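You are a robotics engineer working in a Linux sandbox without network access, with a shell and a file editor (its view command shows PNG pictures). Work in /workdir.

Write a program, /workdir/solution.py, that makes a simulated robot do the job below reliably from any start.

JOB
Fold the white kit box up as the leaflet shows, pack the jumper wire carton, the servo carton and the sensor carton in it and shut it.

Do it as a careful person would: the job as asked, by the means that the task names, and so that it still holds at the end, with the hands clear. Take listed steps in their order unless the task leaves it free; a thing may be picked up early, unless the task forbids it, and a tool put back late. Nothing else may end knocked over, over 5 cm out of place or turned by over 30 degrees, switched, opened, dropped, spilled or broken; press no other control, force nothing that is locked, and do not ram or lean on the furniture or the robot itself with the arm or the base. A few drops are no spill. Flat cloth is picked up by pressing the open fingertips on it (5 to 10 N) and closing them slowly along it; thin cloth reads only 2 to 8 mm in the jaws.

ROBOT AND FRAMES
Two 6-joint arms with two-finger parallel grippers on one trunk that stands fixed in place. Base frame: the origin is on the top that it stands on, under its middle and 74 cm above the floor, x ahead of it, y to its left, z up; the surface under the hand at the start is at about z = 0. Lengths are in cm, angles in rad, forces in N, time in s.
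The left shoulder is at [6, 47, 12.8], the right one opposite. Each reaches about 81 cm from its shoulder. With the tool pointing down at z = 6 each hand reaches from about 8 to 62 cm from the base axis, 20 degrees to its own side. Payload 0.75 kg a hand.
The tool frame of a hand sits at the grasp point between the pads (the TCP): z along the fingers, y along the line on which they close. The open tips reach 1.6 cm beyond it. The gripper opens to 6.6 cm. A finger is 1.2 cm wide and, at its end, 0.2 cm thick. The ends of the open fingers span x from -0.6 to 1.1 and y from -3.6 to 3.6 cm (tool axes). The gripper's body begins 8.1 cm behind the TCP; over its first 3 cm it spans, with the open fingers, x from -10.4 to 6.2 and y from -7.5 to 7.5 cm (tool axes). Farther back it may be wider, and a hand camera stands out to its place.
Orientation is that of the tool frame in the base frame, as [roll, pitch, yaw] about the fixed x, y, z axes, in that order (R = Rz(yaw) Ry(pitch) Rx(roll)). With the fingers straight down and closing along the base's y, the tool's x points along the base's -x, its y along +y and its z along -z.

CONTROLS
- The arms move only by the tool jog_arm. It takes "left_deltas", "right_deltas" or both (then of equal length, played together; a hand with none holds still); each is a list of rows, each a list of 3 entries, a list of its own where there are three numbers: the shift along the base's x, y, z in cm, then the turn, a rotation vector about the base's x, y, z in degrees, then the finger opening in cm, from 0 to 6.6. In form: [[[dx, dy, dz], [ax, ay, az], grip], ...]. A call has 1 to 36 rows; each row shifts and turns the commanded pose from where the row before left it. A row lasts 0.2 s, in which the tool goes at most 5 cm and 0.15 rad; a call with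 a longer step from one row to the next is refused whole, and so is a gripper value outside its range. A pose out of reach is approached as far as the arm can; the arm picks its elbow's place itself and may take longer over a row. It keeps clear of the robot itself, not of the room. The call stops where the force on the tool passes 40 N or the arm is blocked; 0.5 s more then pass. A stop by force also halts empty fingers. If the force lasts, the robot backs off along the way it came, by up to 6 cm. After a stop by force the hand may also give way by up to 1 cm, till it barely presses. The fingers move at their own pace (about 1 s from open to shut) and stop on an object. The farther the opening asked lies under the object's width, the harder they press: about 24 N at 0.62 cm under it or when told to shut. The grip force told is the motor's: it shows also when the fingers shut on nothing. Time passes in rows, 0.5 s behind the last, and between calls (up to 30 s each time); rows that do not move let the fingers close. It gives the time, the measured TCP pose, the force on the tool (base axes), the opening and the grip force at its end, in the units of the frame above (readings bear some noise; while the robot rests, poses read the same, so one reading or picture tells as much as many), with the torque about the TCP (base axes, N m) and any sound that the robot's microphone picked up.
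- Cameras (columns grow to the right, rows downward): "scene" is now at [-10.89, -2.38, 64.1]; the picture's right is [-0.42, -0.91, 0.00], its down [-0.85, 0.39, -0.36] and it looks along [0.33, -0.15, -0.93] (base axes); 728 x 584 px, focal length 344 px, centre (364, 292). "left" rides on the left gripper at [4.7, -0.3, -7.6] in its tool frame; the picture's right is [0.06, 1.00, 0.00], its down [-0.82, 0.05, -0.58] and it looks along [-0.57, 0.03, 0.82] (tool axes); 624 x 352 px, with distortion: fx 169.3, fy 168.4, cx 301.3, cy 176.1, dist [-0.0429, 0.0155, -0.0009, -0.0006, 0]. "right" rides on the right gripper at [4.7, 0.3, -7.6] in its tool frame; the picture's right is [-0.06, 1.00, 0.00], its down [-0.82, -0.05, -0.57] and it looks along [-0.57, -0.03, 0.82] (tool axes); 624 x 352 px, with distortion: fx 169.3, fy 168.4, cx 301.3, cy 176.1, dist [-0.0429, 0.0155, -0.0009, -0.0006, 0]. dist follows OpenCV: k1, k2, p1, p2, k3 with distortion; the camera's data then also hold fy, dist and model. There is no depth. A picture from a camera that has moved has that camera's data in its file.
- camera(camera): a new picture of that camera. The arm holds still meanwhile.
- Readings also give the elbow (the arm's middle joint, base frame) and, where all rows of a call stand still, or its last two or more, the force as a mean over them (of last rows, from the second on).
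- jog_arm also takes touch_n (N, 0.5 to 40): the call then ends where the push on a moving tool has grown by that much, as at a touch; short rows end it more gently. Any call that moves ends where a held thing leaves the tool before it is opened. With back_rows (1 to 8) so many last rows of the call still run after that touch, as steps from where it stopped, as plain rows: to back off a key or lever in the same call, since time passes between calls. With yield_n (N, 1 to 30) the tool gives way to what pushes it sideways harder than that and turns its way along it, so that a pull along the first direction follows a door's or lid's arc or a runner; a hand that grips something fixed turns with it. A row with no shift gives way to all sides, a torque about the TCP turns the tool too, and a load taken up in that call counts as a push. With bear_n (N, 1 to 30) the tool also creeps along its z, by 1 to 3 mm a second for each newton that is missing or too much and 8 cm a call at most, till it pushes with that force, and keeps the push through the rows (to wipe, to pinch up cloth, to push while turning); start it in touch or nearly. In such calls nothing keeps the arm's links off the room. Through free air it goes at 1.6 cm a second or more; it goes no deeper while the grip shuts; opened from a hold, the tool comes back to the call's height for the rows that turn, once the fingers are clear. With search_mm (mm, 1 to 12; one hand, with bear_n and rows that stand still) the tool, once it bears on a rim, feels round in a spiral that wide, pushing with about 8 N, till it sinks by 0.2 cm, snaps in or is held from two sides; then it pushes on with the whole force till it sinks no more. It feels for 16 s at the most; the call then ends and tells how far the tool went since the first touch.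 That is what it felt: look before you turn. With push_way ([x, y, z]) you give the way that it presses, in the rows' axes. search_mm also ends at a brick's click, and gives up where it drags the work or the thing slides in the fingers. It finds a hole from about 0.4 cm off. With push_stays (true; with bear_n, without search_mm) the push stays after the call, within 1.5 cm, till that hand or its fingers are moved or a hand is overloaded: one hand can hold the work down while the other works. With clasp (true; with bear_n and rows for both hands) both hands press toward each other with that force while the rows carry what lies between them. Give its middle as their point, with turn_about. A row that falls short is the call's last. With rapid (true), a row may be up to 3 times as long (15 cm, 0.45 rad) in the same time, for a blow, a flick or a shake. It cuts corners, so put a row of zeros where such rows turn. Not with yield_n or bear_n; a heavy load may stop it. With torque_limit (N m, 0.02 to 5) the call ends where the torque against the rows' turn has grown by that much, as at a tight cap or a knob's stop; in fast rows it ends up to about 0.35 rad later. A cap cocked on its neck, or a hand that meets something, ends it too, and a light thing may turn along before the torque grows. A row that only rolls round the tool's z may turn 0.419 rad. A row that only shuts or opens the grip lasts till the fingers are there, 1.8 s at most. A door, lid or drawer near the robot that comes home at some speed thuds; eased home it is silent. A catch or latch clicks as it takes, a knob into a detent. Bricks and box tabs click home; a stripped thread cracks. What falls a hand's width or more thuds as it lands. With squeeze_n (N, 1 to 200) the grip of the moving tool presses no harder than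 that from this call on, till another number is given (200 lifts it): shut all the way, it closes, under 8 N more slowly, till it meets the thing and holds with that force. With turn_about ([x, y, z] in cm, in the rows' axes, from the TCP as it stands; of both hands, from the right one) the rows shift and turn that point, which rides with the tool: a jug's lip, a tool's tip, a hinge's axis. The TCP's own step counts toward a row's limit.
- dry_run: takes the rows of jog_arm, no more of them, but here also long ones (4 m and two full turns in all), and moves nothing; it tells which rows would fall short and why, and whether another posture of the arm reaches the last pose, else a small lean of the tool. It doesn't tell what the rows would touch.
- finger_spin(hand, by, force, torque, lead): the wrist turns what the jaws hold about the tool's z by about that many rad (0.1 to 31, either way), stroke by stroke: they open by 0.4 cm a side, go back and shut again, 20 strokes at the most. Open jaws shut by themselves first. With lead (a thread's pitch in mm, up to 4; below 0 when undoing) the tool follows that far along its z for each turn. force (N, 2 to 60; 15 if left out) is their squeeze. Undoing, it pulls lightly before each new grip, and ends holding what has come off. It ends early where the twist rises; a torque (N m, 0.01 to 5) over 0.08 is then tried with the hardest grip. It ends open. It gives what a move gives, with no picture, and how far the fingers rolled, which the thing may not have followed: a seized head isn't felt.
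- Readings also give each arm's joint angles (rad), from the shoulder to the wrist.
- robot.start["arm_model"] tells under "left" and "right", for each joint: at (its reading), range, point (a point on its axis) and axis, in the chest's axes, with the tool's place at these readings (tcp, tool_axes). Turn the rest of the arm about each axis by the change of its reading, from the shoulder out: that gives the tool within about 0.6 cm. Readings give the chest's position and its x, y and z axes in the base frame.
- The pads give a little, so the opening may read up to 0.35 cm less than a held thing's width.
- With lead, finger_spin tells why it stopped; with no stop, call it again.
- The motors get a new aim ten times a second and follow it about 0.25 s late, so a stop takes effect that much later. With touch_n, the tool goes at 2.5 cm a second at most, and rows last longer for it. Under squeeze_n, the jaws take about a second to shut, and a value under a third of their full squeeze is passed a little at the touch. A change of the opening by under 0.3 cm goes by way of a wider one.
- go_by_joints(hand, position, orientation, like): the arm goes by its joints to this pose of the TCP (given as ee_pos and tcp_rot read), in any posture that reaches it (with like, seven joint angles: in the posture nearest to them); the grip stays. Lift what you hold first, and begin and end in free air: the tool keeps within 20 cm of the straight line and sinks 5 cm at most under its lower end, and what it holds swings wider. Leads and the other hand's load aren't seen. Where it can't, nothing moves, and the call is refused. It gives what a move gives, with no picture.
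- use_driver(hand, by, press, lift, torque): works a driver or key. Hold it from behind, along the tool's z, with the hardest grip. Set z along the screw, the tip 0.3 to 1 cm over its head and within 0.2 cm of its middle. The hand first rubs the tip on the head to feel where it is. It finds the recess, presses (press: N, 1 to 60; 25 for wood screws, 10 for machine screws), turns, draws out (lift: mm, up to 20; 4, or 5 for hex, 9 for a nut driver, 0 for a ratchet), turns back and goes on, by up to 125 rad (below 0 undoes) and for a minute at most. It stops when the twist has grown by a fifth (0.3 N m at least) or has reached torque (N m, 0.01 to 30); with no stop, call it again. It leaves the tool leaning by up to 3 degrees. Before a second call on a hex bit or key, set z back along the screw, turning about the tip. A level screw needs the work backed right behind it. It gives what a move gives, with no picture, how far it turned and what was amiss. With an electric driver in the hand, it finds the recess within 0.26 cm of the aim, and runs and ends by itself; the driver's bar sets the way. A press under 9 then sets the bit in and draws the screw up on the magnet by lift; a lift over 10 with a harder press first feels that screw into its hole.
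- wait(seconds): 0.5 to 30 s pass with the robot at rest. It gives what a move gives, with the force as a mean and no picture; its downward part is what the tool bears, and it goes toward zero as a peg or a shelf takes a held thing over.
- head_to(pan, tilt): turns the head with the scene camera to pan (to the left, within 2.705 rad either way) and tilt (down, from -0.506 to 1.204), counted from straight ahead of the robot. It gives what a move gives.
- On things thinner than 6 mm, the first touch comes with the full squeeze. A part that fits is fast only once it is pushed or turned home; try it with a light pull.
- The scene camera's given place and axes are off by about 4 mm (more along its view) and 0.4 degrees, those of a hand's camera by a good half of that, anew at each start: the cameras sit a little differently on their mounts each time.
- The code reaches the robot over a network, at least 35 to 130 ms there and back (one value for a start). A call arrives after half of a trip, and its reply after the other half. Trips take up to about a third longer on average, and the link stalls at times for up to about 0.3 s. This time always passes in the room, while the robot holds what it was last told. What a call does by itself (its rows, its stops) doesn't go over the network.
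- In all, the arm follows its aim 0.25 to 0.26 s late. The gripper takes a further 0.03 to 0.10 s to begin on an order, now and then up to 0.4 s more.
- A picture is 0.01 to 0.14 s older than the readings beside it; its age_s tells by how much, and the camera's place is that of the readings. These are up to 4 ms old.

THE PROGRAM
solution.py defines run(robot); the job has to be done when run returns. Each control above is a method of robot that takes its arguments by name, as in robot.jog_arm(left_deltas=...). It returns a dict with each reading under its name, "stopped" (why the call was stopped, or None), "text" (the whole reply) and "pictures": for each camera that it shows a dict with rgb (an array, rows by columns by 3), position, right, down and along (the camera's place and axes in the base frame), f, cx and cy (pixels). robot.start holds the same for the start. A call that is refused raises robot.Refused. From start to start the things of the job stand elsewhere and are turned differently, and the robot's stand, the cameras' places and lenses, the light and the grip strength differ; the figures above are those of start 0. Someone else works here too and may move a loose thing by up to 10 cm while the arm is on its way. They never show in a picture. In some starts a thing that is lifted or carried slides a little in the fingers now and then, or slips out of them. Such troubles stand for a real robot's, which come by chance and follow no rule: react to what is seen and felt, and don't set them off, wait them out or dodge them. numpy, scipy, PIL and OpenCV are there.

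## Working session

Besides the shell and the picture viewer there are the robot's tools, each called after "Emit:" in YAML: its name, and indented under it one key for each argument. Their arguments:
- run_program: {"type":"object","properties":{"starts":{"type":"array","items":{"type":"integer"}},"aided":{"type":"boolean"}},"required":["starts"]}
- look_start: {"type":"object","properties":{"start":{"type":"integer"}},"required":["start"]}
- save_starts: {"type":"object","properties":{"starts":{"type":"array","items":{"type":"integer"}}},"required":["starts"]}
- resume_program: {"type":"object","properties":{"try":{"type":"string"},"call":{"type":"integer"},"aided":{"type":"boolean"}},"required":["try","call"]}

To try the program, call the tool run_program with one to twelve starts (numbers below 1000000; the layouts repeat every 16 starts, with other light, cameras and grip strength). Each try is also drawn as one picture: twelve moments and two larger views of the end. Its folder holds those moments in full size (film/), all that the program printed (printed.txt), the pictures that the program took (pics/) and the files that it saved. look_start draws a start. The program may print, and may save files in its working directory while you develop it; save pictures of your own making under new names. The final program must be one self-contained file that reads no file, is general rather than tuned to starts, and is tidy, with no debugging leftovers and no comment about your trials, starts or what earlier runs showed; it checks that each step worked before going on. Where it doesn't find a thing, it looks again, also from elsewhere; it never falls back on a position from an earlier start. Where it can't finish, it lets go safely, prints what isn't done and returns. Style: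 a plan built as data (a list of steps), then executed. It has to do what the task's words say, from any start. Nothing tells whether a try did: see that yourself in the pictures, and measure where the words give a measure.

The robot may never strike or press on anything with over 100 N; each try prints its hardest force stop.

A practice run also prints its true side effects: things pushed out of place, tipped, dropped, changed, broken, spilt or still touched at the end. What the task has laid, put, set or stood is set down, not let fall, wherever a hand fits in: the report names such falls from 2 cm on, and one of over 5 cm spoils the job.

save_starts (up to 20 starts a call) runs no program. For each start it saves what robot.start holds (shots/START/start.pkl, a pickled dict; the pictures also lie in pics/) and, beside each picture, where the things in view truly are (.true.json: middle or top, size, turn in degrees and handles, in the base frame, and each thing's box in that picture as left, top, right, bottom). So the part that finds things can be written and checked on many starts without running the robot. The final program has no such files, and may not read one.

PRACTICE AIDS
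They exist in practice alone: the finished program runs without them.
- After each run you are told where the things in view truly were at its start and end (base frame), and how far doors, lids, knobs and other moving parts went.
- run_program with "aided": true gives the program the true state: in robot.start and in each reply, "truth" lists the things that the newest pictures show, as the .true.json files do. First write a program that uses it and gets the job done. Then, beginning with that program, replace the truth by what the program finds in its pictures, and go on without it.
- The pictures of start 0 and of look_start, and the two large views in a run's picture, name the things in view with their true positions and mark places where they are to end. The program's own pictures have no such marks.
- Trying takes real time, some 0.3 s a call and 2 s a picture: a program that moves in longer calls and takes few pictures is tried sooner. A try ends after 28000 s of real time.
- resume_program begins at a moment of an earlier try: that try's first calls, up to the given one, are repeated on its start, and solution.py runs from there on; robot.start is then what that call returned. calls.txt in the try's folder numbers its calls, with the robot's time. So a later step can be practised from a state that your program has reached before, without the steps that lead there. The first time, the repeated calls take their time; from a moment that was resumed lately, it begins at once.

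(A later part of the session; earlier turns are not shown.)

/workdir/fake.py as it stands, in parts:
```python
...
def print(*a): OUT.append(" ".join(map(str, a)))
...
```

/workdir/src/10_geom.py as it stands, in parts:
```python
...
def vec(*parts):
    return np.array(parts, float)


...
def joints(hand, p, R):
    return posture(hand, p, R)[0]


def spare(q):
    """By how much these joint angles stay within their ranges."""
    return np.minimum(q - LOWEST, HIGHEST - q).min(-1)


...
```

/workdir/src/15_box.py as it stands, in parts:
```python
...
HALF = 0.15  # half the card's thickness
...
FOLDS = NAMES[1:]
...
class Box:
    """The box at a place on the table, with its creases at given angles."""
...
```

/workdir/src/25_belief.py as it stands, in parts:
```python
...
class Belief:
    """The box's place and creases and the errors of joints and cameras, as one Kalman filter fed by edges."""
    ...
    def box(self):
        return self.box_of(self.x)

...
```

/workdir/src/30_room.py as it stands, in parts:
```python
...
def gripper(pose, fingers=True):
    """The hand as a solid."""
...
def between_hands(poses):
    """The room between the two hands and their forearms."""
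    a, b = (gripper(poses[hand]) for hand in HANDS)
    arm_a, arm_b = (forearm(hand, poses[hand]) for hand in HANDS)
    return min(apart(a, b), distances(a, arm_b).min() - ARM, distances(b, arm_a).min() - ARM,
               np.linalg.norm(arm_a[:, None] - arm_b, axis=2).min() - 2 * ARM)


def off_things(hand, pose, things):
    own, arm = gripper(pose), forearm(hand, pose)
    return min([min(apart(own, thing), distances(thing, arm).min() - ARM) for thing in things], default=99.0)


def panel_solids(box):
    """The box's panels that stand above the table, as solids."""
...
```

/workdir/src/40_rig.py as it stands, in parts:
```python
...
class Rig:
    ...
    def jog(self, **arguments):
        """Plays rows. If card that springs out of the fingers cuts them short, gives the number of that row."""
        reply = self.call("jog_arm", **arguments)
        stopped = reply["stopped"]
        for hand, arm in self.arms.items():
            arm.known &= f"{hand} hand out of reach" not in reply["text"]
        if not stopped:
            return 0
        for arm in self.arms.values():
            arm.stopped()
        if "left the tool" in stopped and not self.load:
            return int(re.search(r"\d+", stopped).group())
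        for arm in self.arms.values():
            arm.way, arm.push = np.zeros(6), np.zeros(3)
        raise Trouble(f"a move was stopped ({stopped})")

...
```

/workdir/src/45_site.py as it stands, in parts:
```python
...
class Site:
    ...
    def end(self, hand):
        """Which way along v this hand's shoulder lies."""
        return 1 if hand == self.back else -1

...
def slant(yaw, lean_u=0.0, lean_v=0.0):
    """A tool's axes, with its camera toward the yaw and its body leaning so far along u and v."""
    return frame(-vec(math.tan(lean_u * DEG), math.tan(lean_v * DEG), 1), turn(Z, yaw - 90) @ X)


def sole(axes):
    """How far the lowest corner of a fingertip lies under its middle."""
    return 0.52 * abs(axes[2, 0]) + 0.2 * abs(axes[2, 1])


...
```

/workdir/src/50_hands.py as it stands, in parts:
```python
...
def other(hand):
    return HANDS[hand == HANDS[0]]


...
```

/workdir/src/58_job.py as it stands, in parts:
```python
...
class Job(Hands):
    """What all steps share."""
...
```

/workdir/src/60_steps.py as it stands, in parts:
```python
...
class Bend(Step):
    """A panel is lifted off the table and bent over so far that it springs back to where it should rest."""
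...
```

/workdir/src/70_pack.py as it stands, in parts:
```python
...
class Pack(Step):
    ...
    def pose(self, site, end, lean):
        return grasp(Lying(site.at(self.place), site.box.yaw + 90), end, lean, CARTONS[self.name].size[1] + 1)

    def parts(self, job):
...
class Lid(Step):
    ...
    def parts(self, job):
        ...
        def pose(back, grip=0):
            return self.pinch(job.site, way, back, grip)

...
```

```bash
cd /workdir; cat fake1.txt | cut -c1-150; grep -E '^(Trouble|Giving|Not done|[A-Za-z]*Error)' runs/073*/out.txt | sed 's/runs.073_start//; s/.out.txt:Trouble with//; s/(the readings are from after the stop)//; s/a move was stopped//; s/the force on the tool passed its limit//; s/; the commanded.*//' | cut -c1-130
```

```text
-- 0: 7 moves 2 asides 763s cpu 50s The box is folded, packed and shut.
-- 2: 10 moves 2 asides 802s cpu 57s The box is folded, packed and shut.
-- 3: 8 moves 1 asides 765s cpu 132s The box is folded, packed and shut.
-- 4: 9 moves 0 asides 744s cpu 131s The box is folded, packed and shut.
-- 5: 7 moves 0 asides 707s cpu 70s The box is folded, packed and shut.
-- 6: 6 moves 0 asides 729s cpu 65s The box is folded, packed and shut.
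-- 7: 8 moves 0 asides 722s cpu 95s The box is folded, packed and shut.
-- 10: 7 moves 1 asides 732s cpu 98s The box is folded, packed and shut.
-- 11: 5 moves 1 asides 717s cpu 79s The box is folded, packed and shut.
-- 12: 6 moves 0 asides 694s cpu 78s The box is folded, packed and shut.
-- 13: 9 moves 0 asides 737s cpu 72s The box is folded, packed and shut.
-- 14: 10 moves 0 asides 754s cpu 75s The box is folded, packed and shut.
32 the flap:  (stopped in row 14 (left hand):  at 43 N 
33 the front wall:  (stopped in row 4 (left hand):  at 42 N 
33 the flap:  (stopped in row 15 (right hand):  at 45 N 
35 the far side: the sensor carton isn't where it was.
35 the servo carton: the servo carton isn't where it was.
35 the flap:  (stopped in row 14 (left hand):  at 55 N 
35 the jumper wire carton: no hand can take it.
35 the jumper wire carton: no hand can take it.
35 the jumper wire carton: no hand can take it.
35 the jumper wire carton: no hand can take it.
35/out.txt:RuntimeError: enough
36 the front wall:  (stopped in row 3 (left hand):  at 46 N 
36 the front wall:  (stopped in row 3 (left hand):  at 47 N 
40 the far side:  (stopped in row 1 (right hand):  at 40 N 
40 the far side: the box isn't where it was.
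40 the flap:  (stopped in row 6 (left hand):  at 47 N 
41 the far side:  (stopped in row 15 (left hand):  at 40 N 
41 the sensor carton: the sensor carton isn't where it was.
41 the near wing: its edge can't be caught.
41 the lid: the fingers have missed the card.
41 the lid: the fingers have missed the card.
41 the lid: the fingers have missed the card.
41 the lid: the fingers have missed the card.
41/out.txt:RuntimeError: enough
43 the near side: the box isn't where it was.
44 the flap:  (stopped in row 14 (right hand):  at 49 N 
46 the flap:  (stopped in row 15 (right hand):  at 44 N 
```

```bash
cd /workdir; for s in 32 44 39; do echo "-- $s"; awk '/== the flap/{p=1} p{print} /== the lid/{exit}' runs/073*start$s/out.txt | grep -v 'look#\|leads\|find \|strayed\|Trouble' | cut -c1-165 | head -$([ $s = 32 ] && echo 20 || echo 10); done; echo -- 35;  awk '/== the flap/{p=1} p{print}' runs/073*start35/out.txt | grep -v 'leads\|strayed\|Trouble' | cut -c1-150 | head -30
```

```text
-- 32
== the flap worth=1.6 hinge=[ 4.   30.04  0.15] yaw=180 lean=26 hand=left
   touch [-0.06  0.71 -0.22]
#401 1054s pressed (21.4,-6.1,3.0,t0)   |l [ 3.83 34.24 -0.04] F=[-5 19  0] g=6.61 |r [ 3.89 20.92  0.58] F=[ 1 -5 23] g=0.00
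#406 1063s scooped (21.4,-6.1,3.0,t0)  
   touch [-0.09  0.7  -0.22]
#411 1069s pressed (21.4,-6.1,3.0,t0)   |l [ 3.85 34.22 -0.04] F=[-2 19  4] g=6.63 |r [ 3.88 20.9   0.58] F=[ 1 -4 23] g=0.00
#416 1078s scooped (21.4,-6.1,3.0,t0)  
   touch [-0.16  0.65 -0.2 ]
#421 1084s pressed (21.4,-6.1,3.0,t0)   |l [ 3.92 34.21 -0.03] F=[-7 25  8] g=6.62 |r [ 3.9  20.9   0.57] F=[ 1 -4 22] g=0.00
   ! 1092.2 ['stopped in row 14 (left hand): the force on the tool passed its limit at 43 N (the readings are from after the']
#425 1092s trouble (21.4,-6.5,3.0,t0) P=12  |l [ 4.24 31.64  3.16] F=[ 2 -4  2] g=4.92 |r [ 4.04 20.81  0.67] F=[-3 -3  1] g=0.00
#434 1108s located (21.4,-6.5,3.0,t0)  
plan the flap room 1.8 move [0. 0. 0.] legs []
== the flap worth=1.8 hinge=[ 0.   30.04  0.15] yaw=180 lean=26 hand=left
   touch [-0.05  0.62 -0.17]
#445 1126s pressed (21.4,-6.5,3.0,t0)   |l [-0.11 34.   -0.01] F=[-5 20  4] g=6.60 |r [-0.2  20.92  0.6 ] F=[ 2 -3 20] g=0.00
#450 1135s scooped (21.4,-6.5,3.0,t0) P=97 
#451 1137s over -0.6 (21.4,-6.5,3.0,t0) P=122  |l [-0.14 28.5   3.01] F=[-5 11  2] g=3.06
#452 1138s over 0.6 (21.4,-6.5,3.0,t0)   |l [-0.13 28.44  2.96] F=[-4 11  2] g=3.07
#458 1151s located (21.4,-6.7,3.0,t0) P=66 
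-- 44
== the flap worth=1.8 hinge=[ 0.   30.04  0.15] yaw=180 lean=26 hand=right
   touch [-0.03  0.55 -0.22]
#365 994s pressed (20.0,4.7,-177.0,t0)   |r [-0.05 34.21 -0.03] F=[-6 19  2] g=6.62 |l [ 0.04 21.07  0.71] F=[ 1 -1 21] g=0.02
#370 1003s scooped (20.0,4.7,-177.0,t0)  
   touch [-0.01  0.67 -0.2 ]
#375 1009s pressed (20.0,4.7,-177.0,t0)   |r [-0.11 34.18 -0.03] F=[-6 22  2] g=6.62 |l [ 0.07 21.06  0.71] F=[ 0 -7 19] g=0.02
#380 1018s scooped (20.0,4.7,-177.0,t0)  
   touch [-0.06  0.68 -0.18]
#385 1024s pressed (20.0,4.7,-177.0,t0)   |r [-0.09 34.21 -0.03] F=[-8 26  8] g=6.64 |l [ 0.11 21.08  0.71] F=[ 0 -7 21] g=0.02
#390 1033s scooped (20.0,4.7,-177.0,t0)  
-- 39
== the flap worth=1.6 hinge=[ 4.   30.04  0.15] yaw=180 lean=26 hand=left
   touch [-0.09  0.67 -0.19]
#358 975s pressed (19.7,-5.1,3.0,t0)   |l [ 3.87 34.37 -0.03] F=[-4 21  4] g=6.62 |r [ 3.99 21.    0.62] F=[ 1 -7 22] g=0.00
#363 984s scooped (19.7,-5.1,3.0,t0) P=99 
#364 986s over -2.3 (19.7,-5.1,3.0,t0) P=121  |l [ 3.97 28.61  3.  ] F=[-5 11  3] g=3.02
#365 987s over 0.9 (19.7,-5.1,3.0,t0) P=124  |l [ 3.97 28.46  2.9 ] F=[-4 12  1] g=3.05
#371 1000s located (19.6,-5.4,3.0,t0) P=67 
plan the lid room 2.5 move [ 2.  0. -7.] legs [2]
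#374 1008s pinched (19.6,-5.3,3.0,t0)   |r [-0.07 -8.33  2.73] F=[2 4 8] g=0.86
#375 1009s carried (21.6,-5.4,-3.0,t0)   |r [ 0.98 -8.41  2.73] F=[ -6 -11   0] g=0.86
-- 35
== the flap worth=1.6 hinge=[ 4.   30.04  0.15] yaw=180 lean=26 hand=left
   look#401 r 43/134 bad=0.03 d=[-0.  -0.   0.1] err(0.38,0.06,0.8) Wl+6
   look#407 l 41/109 bad=0.00 d=[-0.   0.1 -0.2] err(0.34,0.20,0.6) Wl+6
   touch [ 0.01  0.68 -0.2 ]
#409 1103s pressed (21.5,-3.0,1.0,t0)   |l [ 3.86 34.18  0.04] F=[-6 22  3] g=6.60 |r [ 3.86 20.85  0.58] F=[-2 -5 22] g=0.00
   ! 1111.5 ['stopped in row 14 (left hand): the force on the tool passed its limit at 55 N (the readings are from after the']
#413 1112s trouble (21.5,-3.3,1.0,t0) P=20  |l [ 4.25 30.95  4.05] F=[ 3 -2  4] g=4.94 |r [ 4.08 20.76  0.6 ] F=[ 0 -5  2] g=0.00
   find 0.83 21.8 -2.8 2
   look#422 s 419/477 bad=0.04 d=[ 0.  -0.4 -0.5] err(0.38,0.09,0.1) Wl+6 P-20
#422 1127s located (21.5,-3.3,1.0,t0)  
plan the flap room 1.8 move [0. 0. 0.] legs []
== the flap worth=1.8 hinge=[ 0.   30.04  0.15] yaw=180 lean=26 hand=left
   look#424 r 24/132 bad=0.01 d=[-0.  -0.   0.3] err(0.37,0.05,0.4) Wl+6 P-20
   look#433 l 44/130 bad=0.00 d=[ 0.   0.1 -0.4] err(0.39,0.16,0.1) Wl+6 P-20
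   touch [-0.02  0.59 -0.18]
#435 1146s pressed (21.5,-3.3,1.0,t0)   |l [-0.13 33.69  0.05] F=[-5 12  3] g=6.60 |r [-0.17 20.87  0.6 ] F=[ 2 -5 24] g=0.00
   look#440 l 37/246 bad=0.04 d=[-0.  -0.1  0.1] err(0.36,-0.05,0.2) Wl+6 P-4
#440 1155s scooped (21.5,-3.2,1.0,t0) P=96 
#441 1158s over -1.3 (21.5,-3.2,1.0,t0) P=120  |l [ 0.02 28.57  2.94] F=[-5 12 -1] g=3.12
#442 1158s over 0.5 (21.5,-3.2,1.0,t0) P=122  |l [ 0.02 28.47  2.94] F=[-4 10  0] g=3.11
   find 0.84 21.9 -3.7 1
   look#448 s 461/478 bad=0.05 d=[-0.  -0.2  0.1] err(0.42,0.07,0.3) Wl+6
#448 1171s located (21.4,-3.5,1.0,t0) P=66 
plan the lid room 1.7 move [0. 0. 0.] legs []
== the lid worth=2.5 yaw=180 tilt=0 top=54 worth=1.7 tilt=20 worth=2.5 yaw=180
   look#450 r 100/187 bad=0.08 d=[-0.1  0.1  0.2] err(0.30,0.14,0.6) Wl+6
#452 1180s held (21.4,-3.5,1.0,t0) I=96  |r [-0.05 -7.52  5.85] F=[ 0 -1 16] g=5.03
   look#454 l 140/224 bad=0.04 d=[ 0.  -0.2 -0.2] err(0.32,-0.05,0.4) Wl+6 T-8 I+7
#455 1186s pinched (21.4,-3.5,1.0,t0) T=92 I=88  |l [-0.05 31.07  2.38] F=[0 2 9] g=0.20
#457 1197s back (21.4,-3.5,1.0,t1) L=12  |l [-0.08 19.97 19.52] F=[-2 10 -4] g=0.20 |r [-0.02 -7.38  5.72] F=[-1 -2 15] g=5.03
```

```bash
cd /workdir; cat > st.py <<'E'
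import glob,re,sys,collections
S=collections.defaultdict(list)
for f in sorted(sum([glob.glob(f'runs/{r}*/out.txt') for r in sys.argv[1:]],[])):
    cur=None
    for l in open(f):
        if l.startswith('== '):
            cur=re.match(r'== the (.*?) worth',l).group(1); S[cur].append(0)
        if ' pressed ' in l: S[cur][-1]+=1
for k,v in S.items():
    if sum(v): print(k,''.join(map(str,v)))
E
python3 st.py 072 073; cat > t13.py <<'E'
from dev import *
def test(step,box,opts):
    J=Job.__new__(Job); J.belief=Belief.__new__(Belief); J.belief.x=np.r_[box.place,[box.folds[n] for n in FOLDS],np.zeros(30)]
    site=J.site; way=step.parts(J)[0][0]; work=way.poses[way.hand]; h=other(way.hand); end=site.end(h); panels=panel_solids(box)
    for u,v,lean,lu,tw in opts:
        axes=slant(90*end+tw,lu,lean*end); p=site.pose(vec(u,v,2*HALF+sole(axes)),axes)
        print((u,v,lean,lu,tw),np.array([between_hands({way.hand:w,h:p}) for w in work]).round(1),'things %.1f low %.1f spare %.2f'%(off_things(h,p,panels),gripper(p,False).points[:,2].min(),spare(joints(h,p.p,p.R))))
walls={n:90 for n in FOLDS if 'side' in n or 'ear' in n or n in('front','top','inner')}
test(Bend("flap", 0, crease=30.04, width=4.22, top=122, seconds=0.5, rest=63),Box(21,-6,0,{**walls,'left wing':100,'right wing':100}),[(0,v,l,0,t) for v in (25,24) for l in (38,46) for t in (0,40,-40)])
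test(Bend("wing", -1, crease=8.7, width=4.05, top=160, seconds=25, rest=100),Box(24,-6,0,{**walls,'right wing':100}),[(u,22.5,l,lu,t) for u in (5.2,2,0) for l,lu in ((32,10),(44,10),(44,25)) for t in (0,)])
E
python3 t13.py
```

```text
far side 11111135211111111002211112
near side 1111121110021112111111112011
front wall 411131122111541221122121111
near wing 12212521111212211155111220
far wing 111111111114121211211121
flap 2121111111311311111111112141111
(0, 25, 38, 0, 0) [ 1.2 -1.7  3.9  5.8  0.4 -0.7] things 2.1 low 4.0 spare 0.33
(0, 25, 38, 0, 40) [ 0.5 -0.3  4.5  5.5  1.4 -0.1] things 2.0 low 4.0 spare 0.33
(0, 25, 38, 0, -40) [ 0.5 -0.4  4.4  5.5  0.9 -0.4] things 2.0 low 4.0 spare 0.33
(0, 25, 46, 0, 0) [ 1.5 -0.4  6.1  6.5  2.4  0.4] things 1.1 low 2.6 spare 0.27
(0, 25, 46, 0, 40) [1.1 0.2 6.  5.9 2.2 0.2] things 1.2 low 2.5 spare 0.27
(0, 25, 46, 0, -40) [1.1 0.2 6.  5.9 2.2 0.2] things 1.2 low 2.5 spare 0.27
(0, 24, 38, 0, 0) [ 2.1 -0.9  4.9  6.7  1.3 -0.7] things 2.1 low 4.0 spare 0.37
(0, 24, 38, 0, 40) [1.5 0.2 5.5 6.5 2.1 0.4] things 2.0 low 4.0 spare 0.37
(0, 24, 38, 0, -40) [1.5 0.2 5.4 6.5 1.7 0.1] things 2.0 low 4.0 spare 0.36
(0, 24, 46, 0, 0) [2.5 0.5 7.1 7.5 3.4 1.3] things 1.1 low 2.6 spare 0.25
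(0, 24, 46, 0, 40) [2.1 1.  7.  6.9 3.2 0.8] things 1.3 low 2.5 spare 0.24
(0, 24, 46, 0, -40) [2.1 0.7 7.  6.9 3.2 0.8] things 1.3 low 2.5 spare 0.25
(5.2, 22.5, 32, 10, 0) [2.9 2.1 8.8 9.2 5.3 3. ] things -0.9 low 4.7 spare 0.15
(5.2, 22.5, 44, 10, 0) [3.  2.7 9.  9.8 5.6 3.8] things -0.8 low 2.8 spare 0.29
(5.2, 22.5, 44, 25, 0) [ 5.2  4.9 11.2 11.7  7.9  5.8] things -1.0 low 2.2 spare 0.16
(2, 22.5, 32, 10, 0) [-0.2 -0.4  5.7  6.2  2.4  1.5] things 2.2 low 4.7 spare 0.23
(2, 22.5, 44, 10, 0) [1.4 1.6 6.  7.1 3.4 1.9] things 0.8 low 2.8 spare 0.35
(2, 22.5, 44, 25, 0) [2.6 2.6 8.3 8.9 5.3 2.8] things 0.5 low 2.2 spare 0.24
(0, 22.5, 32, 10, 0) [-0.7  0.2  3.7  4.5  1.2  0. ] things 1.9 low 4.7 spare 0.27
(0, 22.5, 44, 10, 0) [1.3 1.3 4.4 5.8 2.9 0.2] things 0.7 low 2.8 spare 0.38
(0, 22.5, 44, 25, 0) [1.9 2.2 6.5 7.4 4.2 0.9] things 0.2 low 2.2 spare 0.28
```

```bash
cd /workdir; for s in 35 41; do echo "-- $s"; awk '/== the lid/{p=1} p{print}' runs/073*start$s/out.txt | grep -v 'strayed' | cut -c1-150 | head -21; done; echo -- 36;  awk '/== the front wall/{p=1} p{print}' runs/073*start36/out.txt | grep -v 'leads\|strayed\|Trouble\|find\|look#' | cut -c1-150 | head -24
```

```text
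-- 35
== the lid worth=2.5 yaw=180 tilt=0 top=54 worth=1.7 tilt=20 worth=2.5 yaw=180
   look#450 r 100/187 bad=0.08 d=[-0.1  0.1  0.2] err(0.30,0.14,0.6) Wl+6
#452 1180s held (21.4,-3.5,1.0,t0) I=96  |r [-0.05 -7.52  5.85] F=[ 0 -1 16] g=5.03
   look#454 l 140/224 bad=0.04 d=[ 0.  -0.2 -0.2] err(0.32,-0.05,0.4) Wl+6 T-8 I+7
#455 1186s pinched (21.4,-3.5,1.0,t0) T=92 I=88  |l [-0.05 31.07  2.38] F=[0 2 9] g=0.20
#457 1197s back (21.4,-3.5,1.0,t1) L=12  |l [-0.08 19.97 19.52] F=[-2 10 -4] g=0.20 |r [-0.02 -7.38  5.72] F=[-1 -2 15] g=5.03
   look#460 l 68/112 bad=0.16 d=[-0.1  0.1 -0. ] err(0.27,0.02,0.4) B+16 Wl+6 T-8 I+8
#462 1222s pushed (19.8,-25.9,-4.0,t0) br=86 L=8 B=33 T=93 I=86  |l [0.14 1.04 9.76] F=[-5 12 -1] g=0.02 |r [-0.2  -7.96  4.54] F=[-1 -1  4] g=5.00
   look#465 r 1/209 bad=0.01 d=[0.  0.1 0. ] err(1.82,21.31,5.4) L+51 B+57 Wl+6 T-9 I+9
#466 1231s cupped (19.9,-26.0,-4.0,t1)   |r [-0.04 -5.53 11.25] F=[ 6 14  1] g=4.82
#468 1236s (65, 80) (19.9,-26.0,-4.0,t0) L=-1 B=16  |l [0.13 9.04 3.79] F=[-4  3  0] g=0.02 |r [-0.03 -5.51 10.68] F=[ 7 13  1] g=4.40
#469 1238s (67, 100) (19.9,-26.0,-4.0,t0)   |l [0.13 9.02 3.83] F=[-3  2  0] g=0.02 |r [ 0.02 -5.29 10.08] F=[ 7 11  0] g=3.82
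#470 1239s (69, 116) (19.9,-26.0,-4.0,t0)   |l [0.14 9.01 3.84] F=[-3  1 -1] g=0.02 |r [ 0.03 -5.05  9.48] F=[ 7 11 -2] g=3.33
#471 1240s (74, 116) (19.9,-26.0,-4.0,t0)   |l [0.15 9.   3.85] F=[-4  1  1] g=0.02 |r [-0.07 -5.46  8.43] F=[1 1 5] g=3.33
#472 1241s (77, 113) (19.9,-26.0,-4.0,t0)   |l [0.16 8.99 3.86] F=[-2  2  0] g=0.02 |r [ 0.03 -5.68  7.69] F=[0 1 5] g=3.33
#473 1242s (79.5, 110) (19.9,-26.0,-4.0,t0)   |l [0.17 8.98 3.87] F=[-3  1  0] g=0.02 |r [ 0.06 -5.82  6.96] F=[1 2 3] g=3.52
#474 1244s (80, -32) over -0.07 (19.9,-26.0,-4.0,t0)   |r [-0.12 -4.71  8.14] F=[-6 -9 -1] g=4.03
#475 1245s (81, -22) over -0.05 (19.9,-26.0,-4.0,t0)   |r [-0.02 -4.63  7.92] F=[ -6 -10  -2] g=4.03
#476 1247s (83, -8) over -0.01 (19.9,-26.0,-4.0,t0)   |r [ 0.01 -4.78  7.48] F=[ -5 -11  -3] g=4.03
#477 1248s (86, 5) over -0.15 (19.9,-26.0,-4.0,t0)   |r [-0.09 -4.87  6.63] F=[ -4 -12  -2] g=4.03
#478 1249s (90, 8) over -0.16 (19.9,-26.0,-4.0,t0)   |r [-0.01 -4.95  5.67] F=[ -4 -13  -2] g=4.03
-- 41
== the lid worth=1.9 yaw=180 tilt=20 top=46 worth=1.7 tilt=-20 worth=2.5 yaw=180
   look#587 r 109/188 bad=0.08 d=[0. 0. 0.] err(0.68,-0.00,0.3) I-4 T+4 Wr+7
#591 1364s held (20.3,-17.6,16.0,t0) I=98  |r [-0.04 -7.4   5.72] F=[ 4  5 18] g=5.06
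   look#593 l 156/314 bad=0.06 d=[-0.  -0.2  0.1] err(0.64,-0.20,0.3) Wr+7
#594 1371s pinched (20.3,-17.7,16.0,t1) I=94 T=86  |l [ 0.05 30.99  2.41] F=[-2  2  2] g=0.16
#596 1379s back (20.3,-17.7,16.0,t2) I=86 T=93 L=13  |l [-0.08 22.69 17.88] F=[-1 15 -4] g=0.19 |r [ 0.01 -7.44  5.58] F=[ 2  1 18] g=5.06
   look#600 l 72/104 bad=0.05 d=[-0.  -0.   0.2] err(0.63,0.08,0.5) I+10 T-10 B+17 Wr+7
#602 1413s pushed (27.3,-41.7,16.0,t0) B=18 L=20 bl=84  |l [-0.13  1.11  9.96] F=[ 3 18  0] g=0.03 |r [-0.57 -7.91  4.72] F=[-2 -1  4] g=5.02
   look#605 r 70/207 bad=0.02 d=[-0.3  1.4 -0.3] err(-6.32,24.47,0.2) I+10 T-10 B+66 L+47 bl+6 Wr+7 P+4
#606 1422s cupped (27.4,-42.1,16.0,t1) B=23 L=11  |r [ 0.02 -5.43 11.47] F=[10  7  2] g=4.75
#608 1427s (65, 80) (27.4,-42.0,16.0,t0) B=10 L=4  |l [0.23 9.09 3.85] F=[-3 -3  0] g=0.03 |r [-0.07 -5.45 11.03] F=[10  7  2] g=4.45
#609 1429s (67, 100) (27.4,-42.0,16.0,t0)   |l [0.24 9.09 3.84] F=[-1 -2  1] g=0.03 |r [ 0.02 -5.25 10.16] F=[10  4  1] g=3.87
#610 1430s (69, 116) (27.4,-42.0,16.0,t0)   |l [0.24 9.1  3.83] F=[-2 -2  2] g=0.03 |r [ 0.02 -5.01  9.75] F=[1 3 4] g=3.23
#611 1431s (74, 116) (27.4,-42.0,16.0,t0)   |l [0.24 9.11 3.83] F=[-1 -2  0] g=0.03 |r [ 0.07 -5.34  8.66] F=[0 2 4] g=3.23
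#612 1433s (77, 113) (27.4,-42.0,16.0,t0)   |l [0.25 9.1  3.82] F=[-1 -2  1] g=0.03 |r [-0.02 -5.55  7.87] F=[3 1 5] g=3.40
#613 1434s (79.5, 110) (27.4,-42.0,16.0,t0)   |l [0.22 9.09 3.82] F=[-1 -2  1] g=0.03 |r [-0.02 -5.69  7.25] F=[2 0 7] g=3.40
#614 1435s (80, -32) over -0.06 (27.4,-42.0,16.0,t0)   |r [-0.16 -4.49  8.15] F=[ 0 -1 -7] g=4.04
#615 1436s (81, -22) over -0.08 (27.4,-42.0,16.0,t0)   |r [-0.15 -4.55  7.89] F=[-2 -2 -7] g=4.04
#616 1438s (83, -8) over 0.11 (27.4,-42.0,16.0,t0)   |r [-0.09 -4.6   7.61] F=[-8 -6 -3] g=4.04
#617 1440s (86, 5) over 0.11 (27.4,-42.0,16.0,t0)   |r [-0.09 -4.78  6.89] F=[-8 -7 -3] g=4.04
#618 1440s (90, 8) over 0.15 (27.4,-42.0,16.0,t0)   |r [-0.25 -4.86  5.97] F=[-7 -9 -2] g=4.04
-- 36
== the front wall worth=2.5 yaw=0 hand=left
   touch [-0.06 -0.64 -0.13]
#203 603s pressed (15.6,-16.8,-180.0,t0)   |l [ -0.32 -19.19  -0.  ] F=[ -2 -22   3] g=6.60 |r [-0.1   4.96  0.45] F=[ 1  4 19] g=0.01
#206 610s ajar (15.6,-16.8,-180.0,t0) T=7 
#208 616s scooped (15.6,-16.8,-180.0,t0) I=2 T=10 
   touch [ 0.09 -0.66 -0.17]
#213 622s pressed (15.6,-16.8,-180.0,t0)   |l [ -0.4  -19.     0.05] F=[ -1 -17   3] g=6.59 |r [-0.12  4.9   0.45] F=[-1  4 21] g=0.01
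#216 629s ajar (15.6,-16.9,-180.0,t0) I=5 T=12 
   ! 630.4 ['stopped in row 3 (left hand): the force on the tool passed its limit at 46 N (the readings are from after the ']
#217 630s trouble (15.6,-17.0,-180.0,t0) I=2 T=8  |l [  0.12 -20.55   0.5 ] F=[1 4 6] g=2.72 |r [-0.08  5.03  0.45] F=[1 5 8] g=0.01
#227 651s located (15.6,-17.2,-180.0,t0) F=11 
plan the front wall room 1.6 move [0. 0. 0.] legs []
== the front wall worth=2.5 yaw=0 hand=left
   touch [-0.06 -0.71 -0.16]
#238 675s pressed (15.7,-17.1,-180.0,t0)   |l [ -0.31 -18.78   0.11] F=[ -1 -12   1] g=6.60 |r [-0.13  4.85  0.46] F=[ 0  2 13] g=0.01
#241 682s ajar (15.7,-17.2,180.0,t0) I=5 T=12 F=-0 
   ! 683.3 ['stopped in row 3 (left hand): the force on the tool passed its limit at 47 N (the readings are from after the ']
#242 683s trouble (15.7,-17.3,180.0,t0) I=2 T=9  |l [  0.11 -20.48   0.5 ] F=[0 2 8] g=2.73 |r [-0.07  5.07  0.46] F=[1 5 8] g=0.01
#252 704s located (15.7,-17.8,180.0,t0) T=7 F=11 
plan the front wall room 2.5 move [  0.   4. -14.] legs [3]
   aside servo carton left 180 0 Lying(p=array([25., 48.,  0.]), yaw=np.float64(37.00642395019531))
   near Lying(p=array([23.31,  9.75,  0.  ]), yaw=81.53546142578125) [23.2, 10.0, 1.0] -98.0
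#255 714s gripped (15.7,-17.8,180.0,t0)   |l [  7.12 -27.64   0.38] F=[-2 -7  4] g=3.82
#258 720s down (15.7,-17.8,180.0,t0)   |l [  8.61 -65.93   0.45] F=[ 1 -2 12] g=3.82
```

```bash
cd /workdir; for d in runs/073*; do awk '/== the lid/{n++} n==1 && /== the lid| held | back | pushed /{print}' $d/out.txt | sed 's/worth=[0-9.]*//g; s/^#[0-9]* [0-9]*s//; s/g=[0-9.]*//g; s/  */ /g; s/== the lid//' | tr '\n' ' ' | sed 's/held \(([^)]*)\)[^|]*|/held \1 /; s/back ([^)]*\(t[0-9]*\))[^|]*|[^|]*|/back \1 /' | cut -c1-330; echo " <${d: -2}"; done
```

```text
 yaw=180 tilt=0 top=46 tilt=20 yaw=180  held (21.4,-6.7,3.0,t0) r [-0.12 -7.47 5.57] F=[ 0 3 20]   back t1 r [-0.16 -7.54 5.45] F=[-1 1 18]   pushed (21.4,-7.6,2.0,t0) B=90 L=57 |l [-0.05 1. 9.87] F=[-5 11 1] |r [-0.21 -7.73 5.12] F=[ 1 0 16]  {'x': 21.4, 'y': -8.7, 'yaw': 2.0, 'front': 89.5, 'top': 94.2, 'right front ear': 89.6
 <32
 yaw=180 tilt=0 top=54 tilt=0 yaw=180  held (20.7,5.9,-178.0,t1) l [-0.01 -7.62 5.48] F=[ 5 2 18]   back t1 r [-0.04 20.08 19.53] F=[-2 10 -3]   pushed (20.6,6.1,-178.0,t0) B=90 L=57 |l [ 0. -7.41 5.35] F=[ 1 0 18] |r [ 0. 1.09 10.15] F=[-5 12 2]  {'x': 20.3, 'y': 7.9, 'yaw': -177.0, 'left front ear': 89.6, 'left back ear': 89.5
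 <33
 yaw=180 tilt=0 top=54 tilt=20 yaw=180  held (21.4,-3.5,1.0,t0) r [-0.05 -7.52 5.85] F=[ 0 -1 16]   back t1 r [-0.02 -7.38 5.72] F=[-1 -2 15]   pushed (19.8,-25.9,-4.0,t0) br=86 L=8 B=33 T=93 I=86 |l [0.14 1.04 9.76] F=[-5 12 -1] |r [-0.2 -7.96 4.54] F=[-1 -1 4]  
 <35
 yaw=180 tilt=0 top=54 tilt=0 yaw=180  held (19.4,3.3,-174.0,t1) l [ 0.04 -7.63 5.5 ] F=[ 1 5 16]   back t1 r [ 0.06 20.08 19.55] F=[-5 13 -4]   pushed (19.3,3.6,-174.0,t0) B=90 L=58 |l [-0.15 -7.71 5.44] F=[ 1 1 18] |r [ 0.15 1. 10.1 ] F=[-7 13 1]  {'x': 19.1, 'y': 5.6, 'yaw': -174.0, 'left side': 90.3, 'left back ear': 90.1, '
 <36
 yaw=180 tilt=0 top=54 tilt=0 yaw=180  held (21.6,-5.4,-3.0,t2) r [-0.14 -7.65 5.51] F=[ 0 5 20]   back t1 r [-0.18 -7.44 5.49] F=[-1 3 21]   pushed (21.7,-5.7,-4.0,t0) B=90 L=58 |l [ 0.09 1.05 10.04] F=[-7 14 0] |r [-0.17 -7.43 5.47] F=[ 0 1 20]  {'x': 21.5, 'y': -7.7, 'yaw': -4.0, 'right side': 90.1, 'right front ear': 89.6, '
 <39
 yaw=180 tilt=0 top=46 tilt=20 yaw=180  held (18.5,-9.4,4.0,t1) r [ 0.01 -7.55 5.55] F=[ 0 2 18]   back t0 r [-0.27 -7.36 5.44] F=[-1 1 18]   pushed (18.6,-10.5,3.0,t0) P=69 L=58 B=90 |l [-0.02 1. 9.86] F=[-5 14 0] |r [-0.33 -7.55 5.13] F=[ 1 1 15]  {'x': 18.5, 'y': -11.5, 'yaw': 3.0, 'right wing': 97.6, 'flap': 86.4, 'lid': 93.
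 <40
 yaw=180 tilt=20 top=46 tilt=-20 yaw=180  held (20.3,-17.6,16.0,t0) r [-0.04 -7.4 5.72] F=[ 4 5 18]   back t2 r [ 0.01 -7.44 5.58] F=[ 2 1 18]   pushed (27.3,-41.7,16.0,t0) B=18 L=20 bl=84 |l [-0.13 1.11 9.96] F=[ 3 18 0] |r [-0.57 -7.91 4.72] F=[-2 -1 4]  {'x': 27.2, 'y': -42.0, 'yaw': 15.0, 'right front ear': 89.6, 'inner': 85
 <41
 yaw=180 tilt=0 top=54 tilt=0 yaw=180  held (20.3,5.8,-177.0,t2) l [-0.01 -7.64 5.54] F=[ 2 3 17]   back t1 r [-0.06 19.88 19.72] F=[-5 13 -2]   pushed (20.3,6.1,-177.0,t0) B=90 L=57 |l [-0.01 -7.6 5.47] F=[ 0 1 19] |r [ 0.08 0.93 10.26] F=[-7 15 0]  {'x': 20.0, 'y': 7.9, 'yaw': -177.0, 'left back ear': 89.9, 'left front ear': 8
 <42
 yaw=180 tilt=0 top=54 tilt=20 yaw=180  held (19.7,5.9,-179.0,t0) l [ 0.07 -7.6 5.68] F=[ 1 1 18]   back t0 r [-0.08 20.02 19.42] F=[-4 11 -2]   pushed (19.8,6.8,-178.0,t0) T=94 I=85 B=90 P=67 L=58 |l [ 0.03 -7.65 5.21] F=[ 0 -1 15] |r [0.12 1.14 9.74] F=[-7 12 1]  {'x': 19.7, 'y': 7.7, 'yaw': -178.0, 'left front ear': 89.6, 'le
 <43
 yaw=180 tilt=0 top=46 tilt=20 yaw=180  held (21.8,7.3,177.0,t1) l [-0.13 -7.58 5.51] F=[-1 2 16]   back t1 r [ 0.01 22.53 17.73] F=[-2 11 -3]   pushed (21.9,7.7,178.0,t0) B=90 L=58 |l [-0.16 -7.5 5.36] F=[ 0 0 19] |r [-0.07 1.05 9.91] F=[-6 13 1]  {'x': 21.8, 'y': 9.0, 'yaw': 178.0, 'left side': 90.1, 'left front ear': 89.6, 'f
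 <44
 yaw=180 tilt=0 top=54 tilt=0 yaw=180  held (19.8,3.6,-176.0,t1) l [-0.12 -7.53 5.57] F=[ 3 5 17]   back t1 r [-0.14 19.92 19.53] F=[-4 11 -3]   pushed (19.8,3.8,-176.0,t0) B=90 L=59 |l [-0.13 -7.41 5.46] F=[ 0 1 16] |r [-0.01 1.06 9.94] F=[-6 13 0]  {'x': 19.6, 'y': 5.5, 'yaw': -176.0, 'left front ear': 89.6, 'left side': 90.1,
 <46
 yaw=180 tilt=0 top=46 tilt=20 yaw=180  held (20.0,-15.8,13.0,t0) r [ 0.03 -7.57 5.66] F=[ 0 4 16]   back t1 r [ 0.03 -7.71 5.53] F=[ 0 1 18]   pushed (20.0,-16.3,13.0,t0) B=90 L=58 I=85 T=94 |l [-0.23 1.04 9.99] F=[-3 19 1] |r [ 0.09 -7.7 5.38] F=[ 1 1 18]   ! 1286.3 ['stopped in row 2 (right hand): the held thing left the tool
 <47
```

```bash
cd /workdir
cat > st2.py <<'E'
import glob,re,sys
for f in sorted(sum([glob.glob(f'runs/{r}*/out.txt') for r in sys.argv[1:]],[])):
    on=False; o=[]
    for l in open(f):
        if l.startswith('== '): on='front wall' in l
        if on and ' pressed ' in l:
            m=re.search(r'\(([-\d.]+),([-\d.]+).*?\|(.) \[ *(\S+) +(\S+) +(\S+?) *\] F=\[ *(\S+) +(\S+) +(\S+?)\]',l); o.append(f"({float(m[1]):.0f},{float(m[2]):.0f}){m[3]} " *(not o)+f"[{float(m[5])+19.4:.2f} {m[8]} {m[9]}")
        if on and ' ajar ' in l: o[-1]+=' '+''.join(l.split(')')[1].split())+']'
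    print(f[14:16],*o)
E
python3 st2.py 072 073 | cut -c1-190; grep -h '   find' runs/07[23]*/out.txt | awk '{print int($2*10)/10}' | sort | uniq -c | tr '\n' ' '; grep -h '   find' runs/073*start{35,41}/out.txt | awk '$2<0.6' | tr '\n' ' '; sed -n '/def find_box/,/^    def [a-z]*(/p' src/28_survey.py
```

```text
16 (21,-1)r [0.41 -12 2 ] [0.41 -16 4 ] [0.41 -19 3 ] [0.34 -13 9 T=19]
18 (17,13)r [0.20 -15 3 F=2T=19]
19 (21,14)r [-0.09 -26 5 T=18I=2]
21 (19,-14)l [0.19 -16 6 T=19]
22 (22,6)r [0.23 -17 1 ] [0.19 -21 5 T=2] [0.19 -14 6 F=2T=18]
24 (17,6)r [0.17 -22 5 F=3T=20]
25 (16,-17)r [0.00 -16 19 T=19]
26 (18,-14)l [0.37 -11 2 ] [0.39 -19 0 F=12T=26]
27 (25,-8)l [0.29 -17 0 ] [0.28 -17 3 F=2T=18]
28 (17,-11)l [0.25 -15 3 T=20]
29 (19,10)r [0.24 -24 4 F=2T=19]
31 (16,-16)r [0.18 -14 6 T=20]
32 (20,0)r [0.16 -19 0 ] [0.23 -19 0 ] [0.20 -22 2 ] [0.23 -21 2 ] [0.21 -20 2 T=6]
33 (20,-15)l [0.15 -21 2 ] [0.15 -24 0 ] [0.20 -17 5 ] [0.18 -19 2 T=16] [0.94 -8 4 T=16F=27]
35 (21,14)r [0.16 -19 1 ] [0.22 -11 8 F=2T=19]
36 (16,-17)l [0.21 -22 3 T=7] [0.40 -17 3 I=5T=12] [0.62 -12 1 I=5T=12F=-0] [0.54 -12 2 T=10F=28]
39 (24,7)r [0.28 -16 2 ] [0.31 -19 2 T=19]
40 (16,9)r [0.22 -21 3 ] [0.19 -21 5 F=2T=20]
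41 (15,-17)r [0.07 -19 16 T=19]
42 (19,-13)l [0.18 -22 4 T=2] [0.46 -15 5 F=24T=9I=12]
43 (24,-9)l [0.13 -16 2 F=3T=18]
44 (20,-13)l [0.13 -19 1 F=2T=19]
46 (17,-9)l [0.18 -20 4 F=2T=19]
47 (14,8)r [0.22 -13 6 T=17]
      1 0.1       6 0.2      43 0.3      74 0.4      99 0.5     196 0.6     184 0.7     118 0.8    find 0.39 3.0 15.5 0    find 0.41 2.9 15.6 -0    find 0.38 2.6 15.7 -1    find 0.55 12.6 18.7 25    find 0.55 13.1 18.8 25    find 0.59 13.1 18.0 26    find 0.56 21.8 13.4 8    find 0.37 21.7 -4.7 -2    find 0.38 19.1 -3.2 -5    find 0.24 21.6 -11.7 -2    find 0.28 20.5 -25.6 -2    find 0.39 20.6 -26.8 -0    find 0.40 20.8 -26.2 -3    find 0.37 20.2 -26.1 -3    find 0.36 20.2 -26.1 -3    find 0.43 24.6 -20.0 4    find 0.46 26.7 -26.6 4    find 0.47 26.5 -27.0 1    find 0.47 26.6 -27.0 1    find 0.47 26.6 -27.0 1    find 0.40 5.5 19.0 21    find 0.43 6.1 18.7 21    find 0.44 6.1 18.7 21    find 0.43 6.1 12.2 21    find 0.52 6.0 5.8 17    find 0.50 23.5 -23.6 13    find 0.41 20.4 -21.8 15    find 0.37 23.4 -24.3 15    find 0.33 23.5 -23.9 16    find 0.33 23.4 -24.1 13    find 0.34 23.4 -24.1 13    find 0.34 23.4 -24.1 13    find 0.33 23.4 -24.1 13     def find_box(self, box, reach, turns):
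        """The place, within reach and turned by one of the turns, where the box's outline parts card from wood."""
        contrast, best = self.card.astype(np.float32) - self.wood, (-1, None)
        column, row = cells(box.centre)
        near = np.linalg.norm(GROUND - box.centre, axis=2) <= reach
        for yaw in box.yaw + np.array(turns):
            inside = depth(painted(self.outlines(Box(*box.centre[:2], yaw, box.folds))))
            rim = np.pad(np.sign(inside) * (np.abs(inside) < 1.5), 80)[row:row + 161, column:column + 161]
            score = cv2.filter2D(contrast, -1, rim / np.abs(rim).sum(), borderType=cv2.BORDER_CONSTANT) * near
            at = np.unravel_index(np.argmax(score), score.shape)
            if score[at] > best[0]:
                best = (score[at], (*(box.centre + GROUND[at] - GROUND[row, column])[:2], yaw))
        return best

    def table(self):
```

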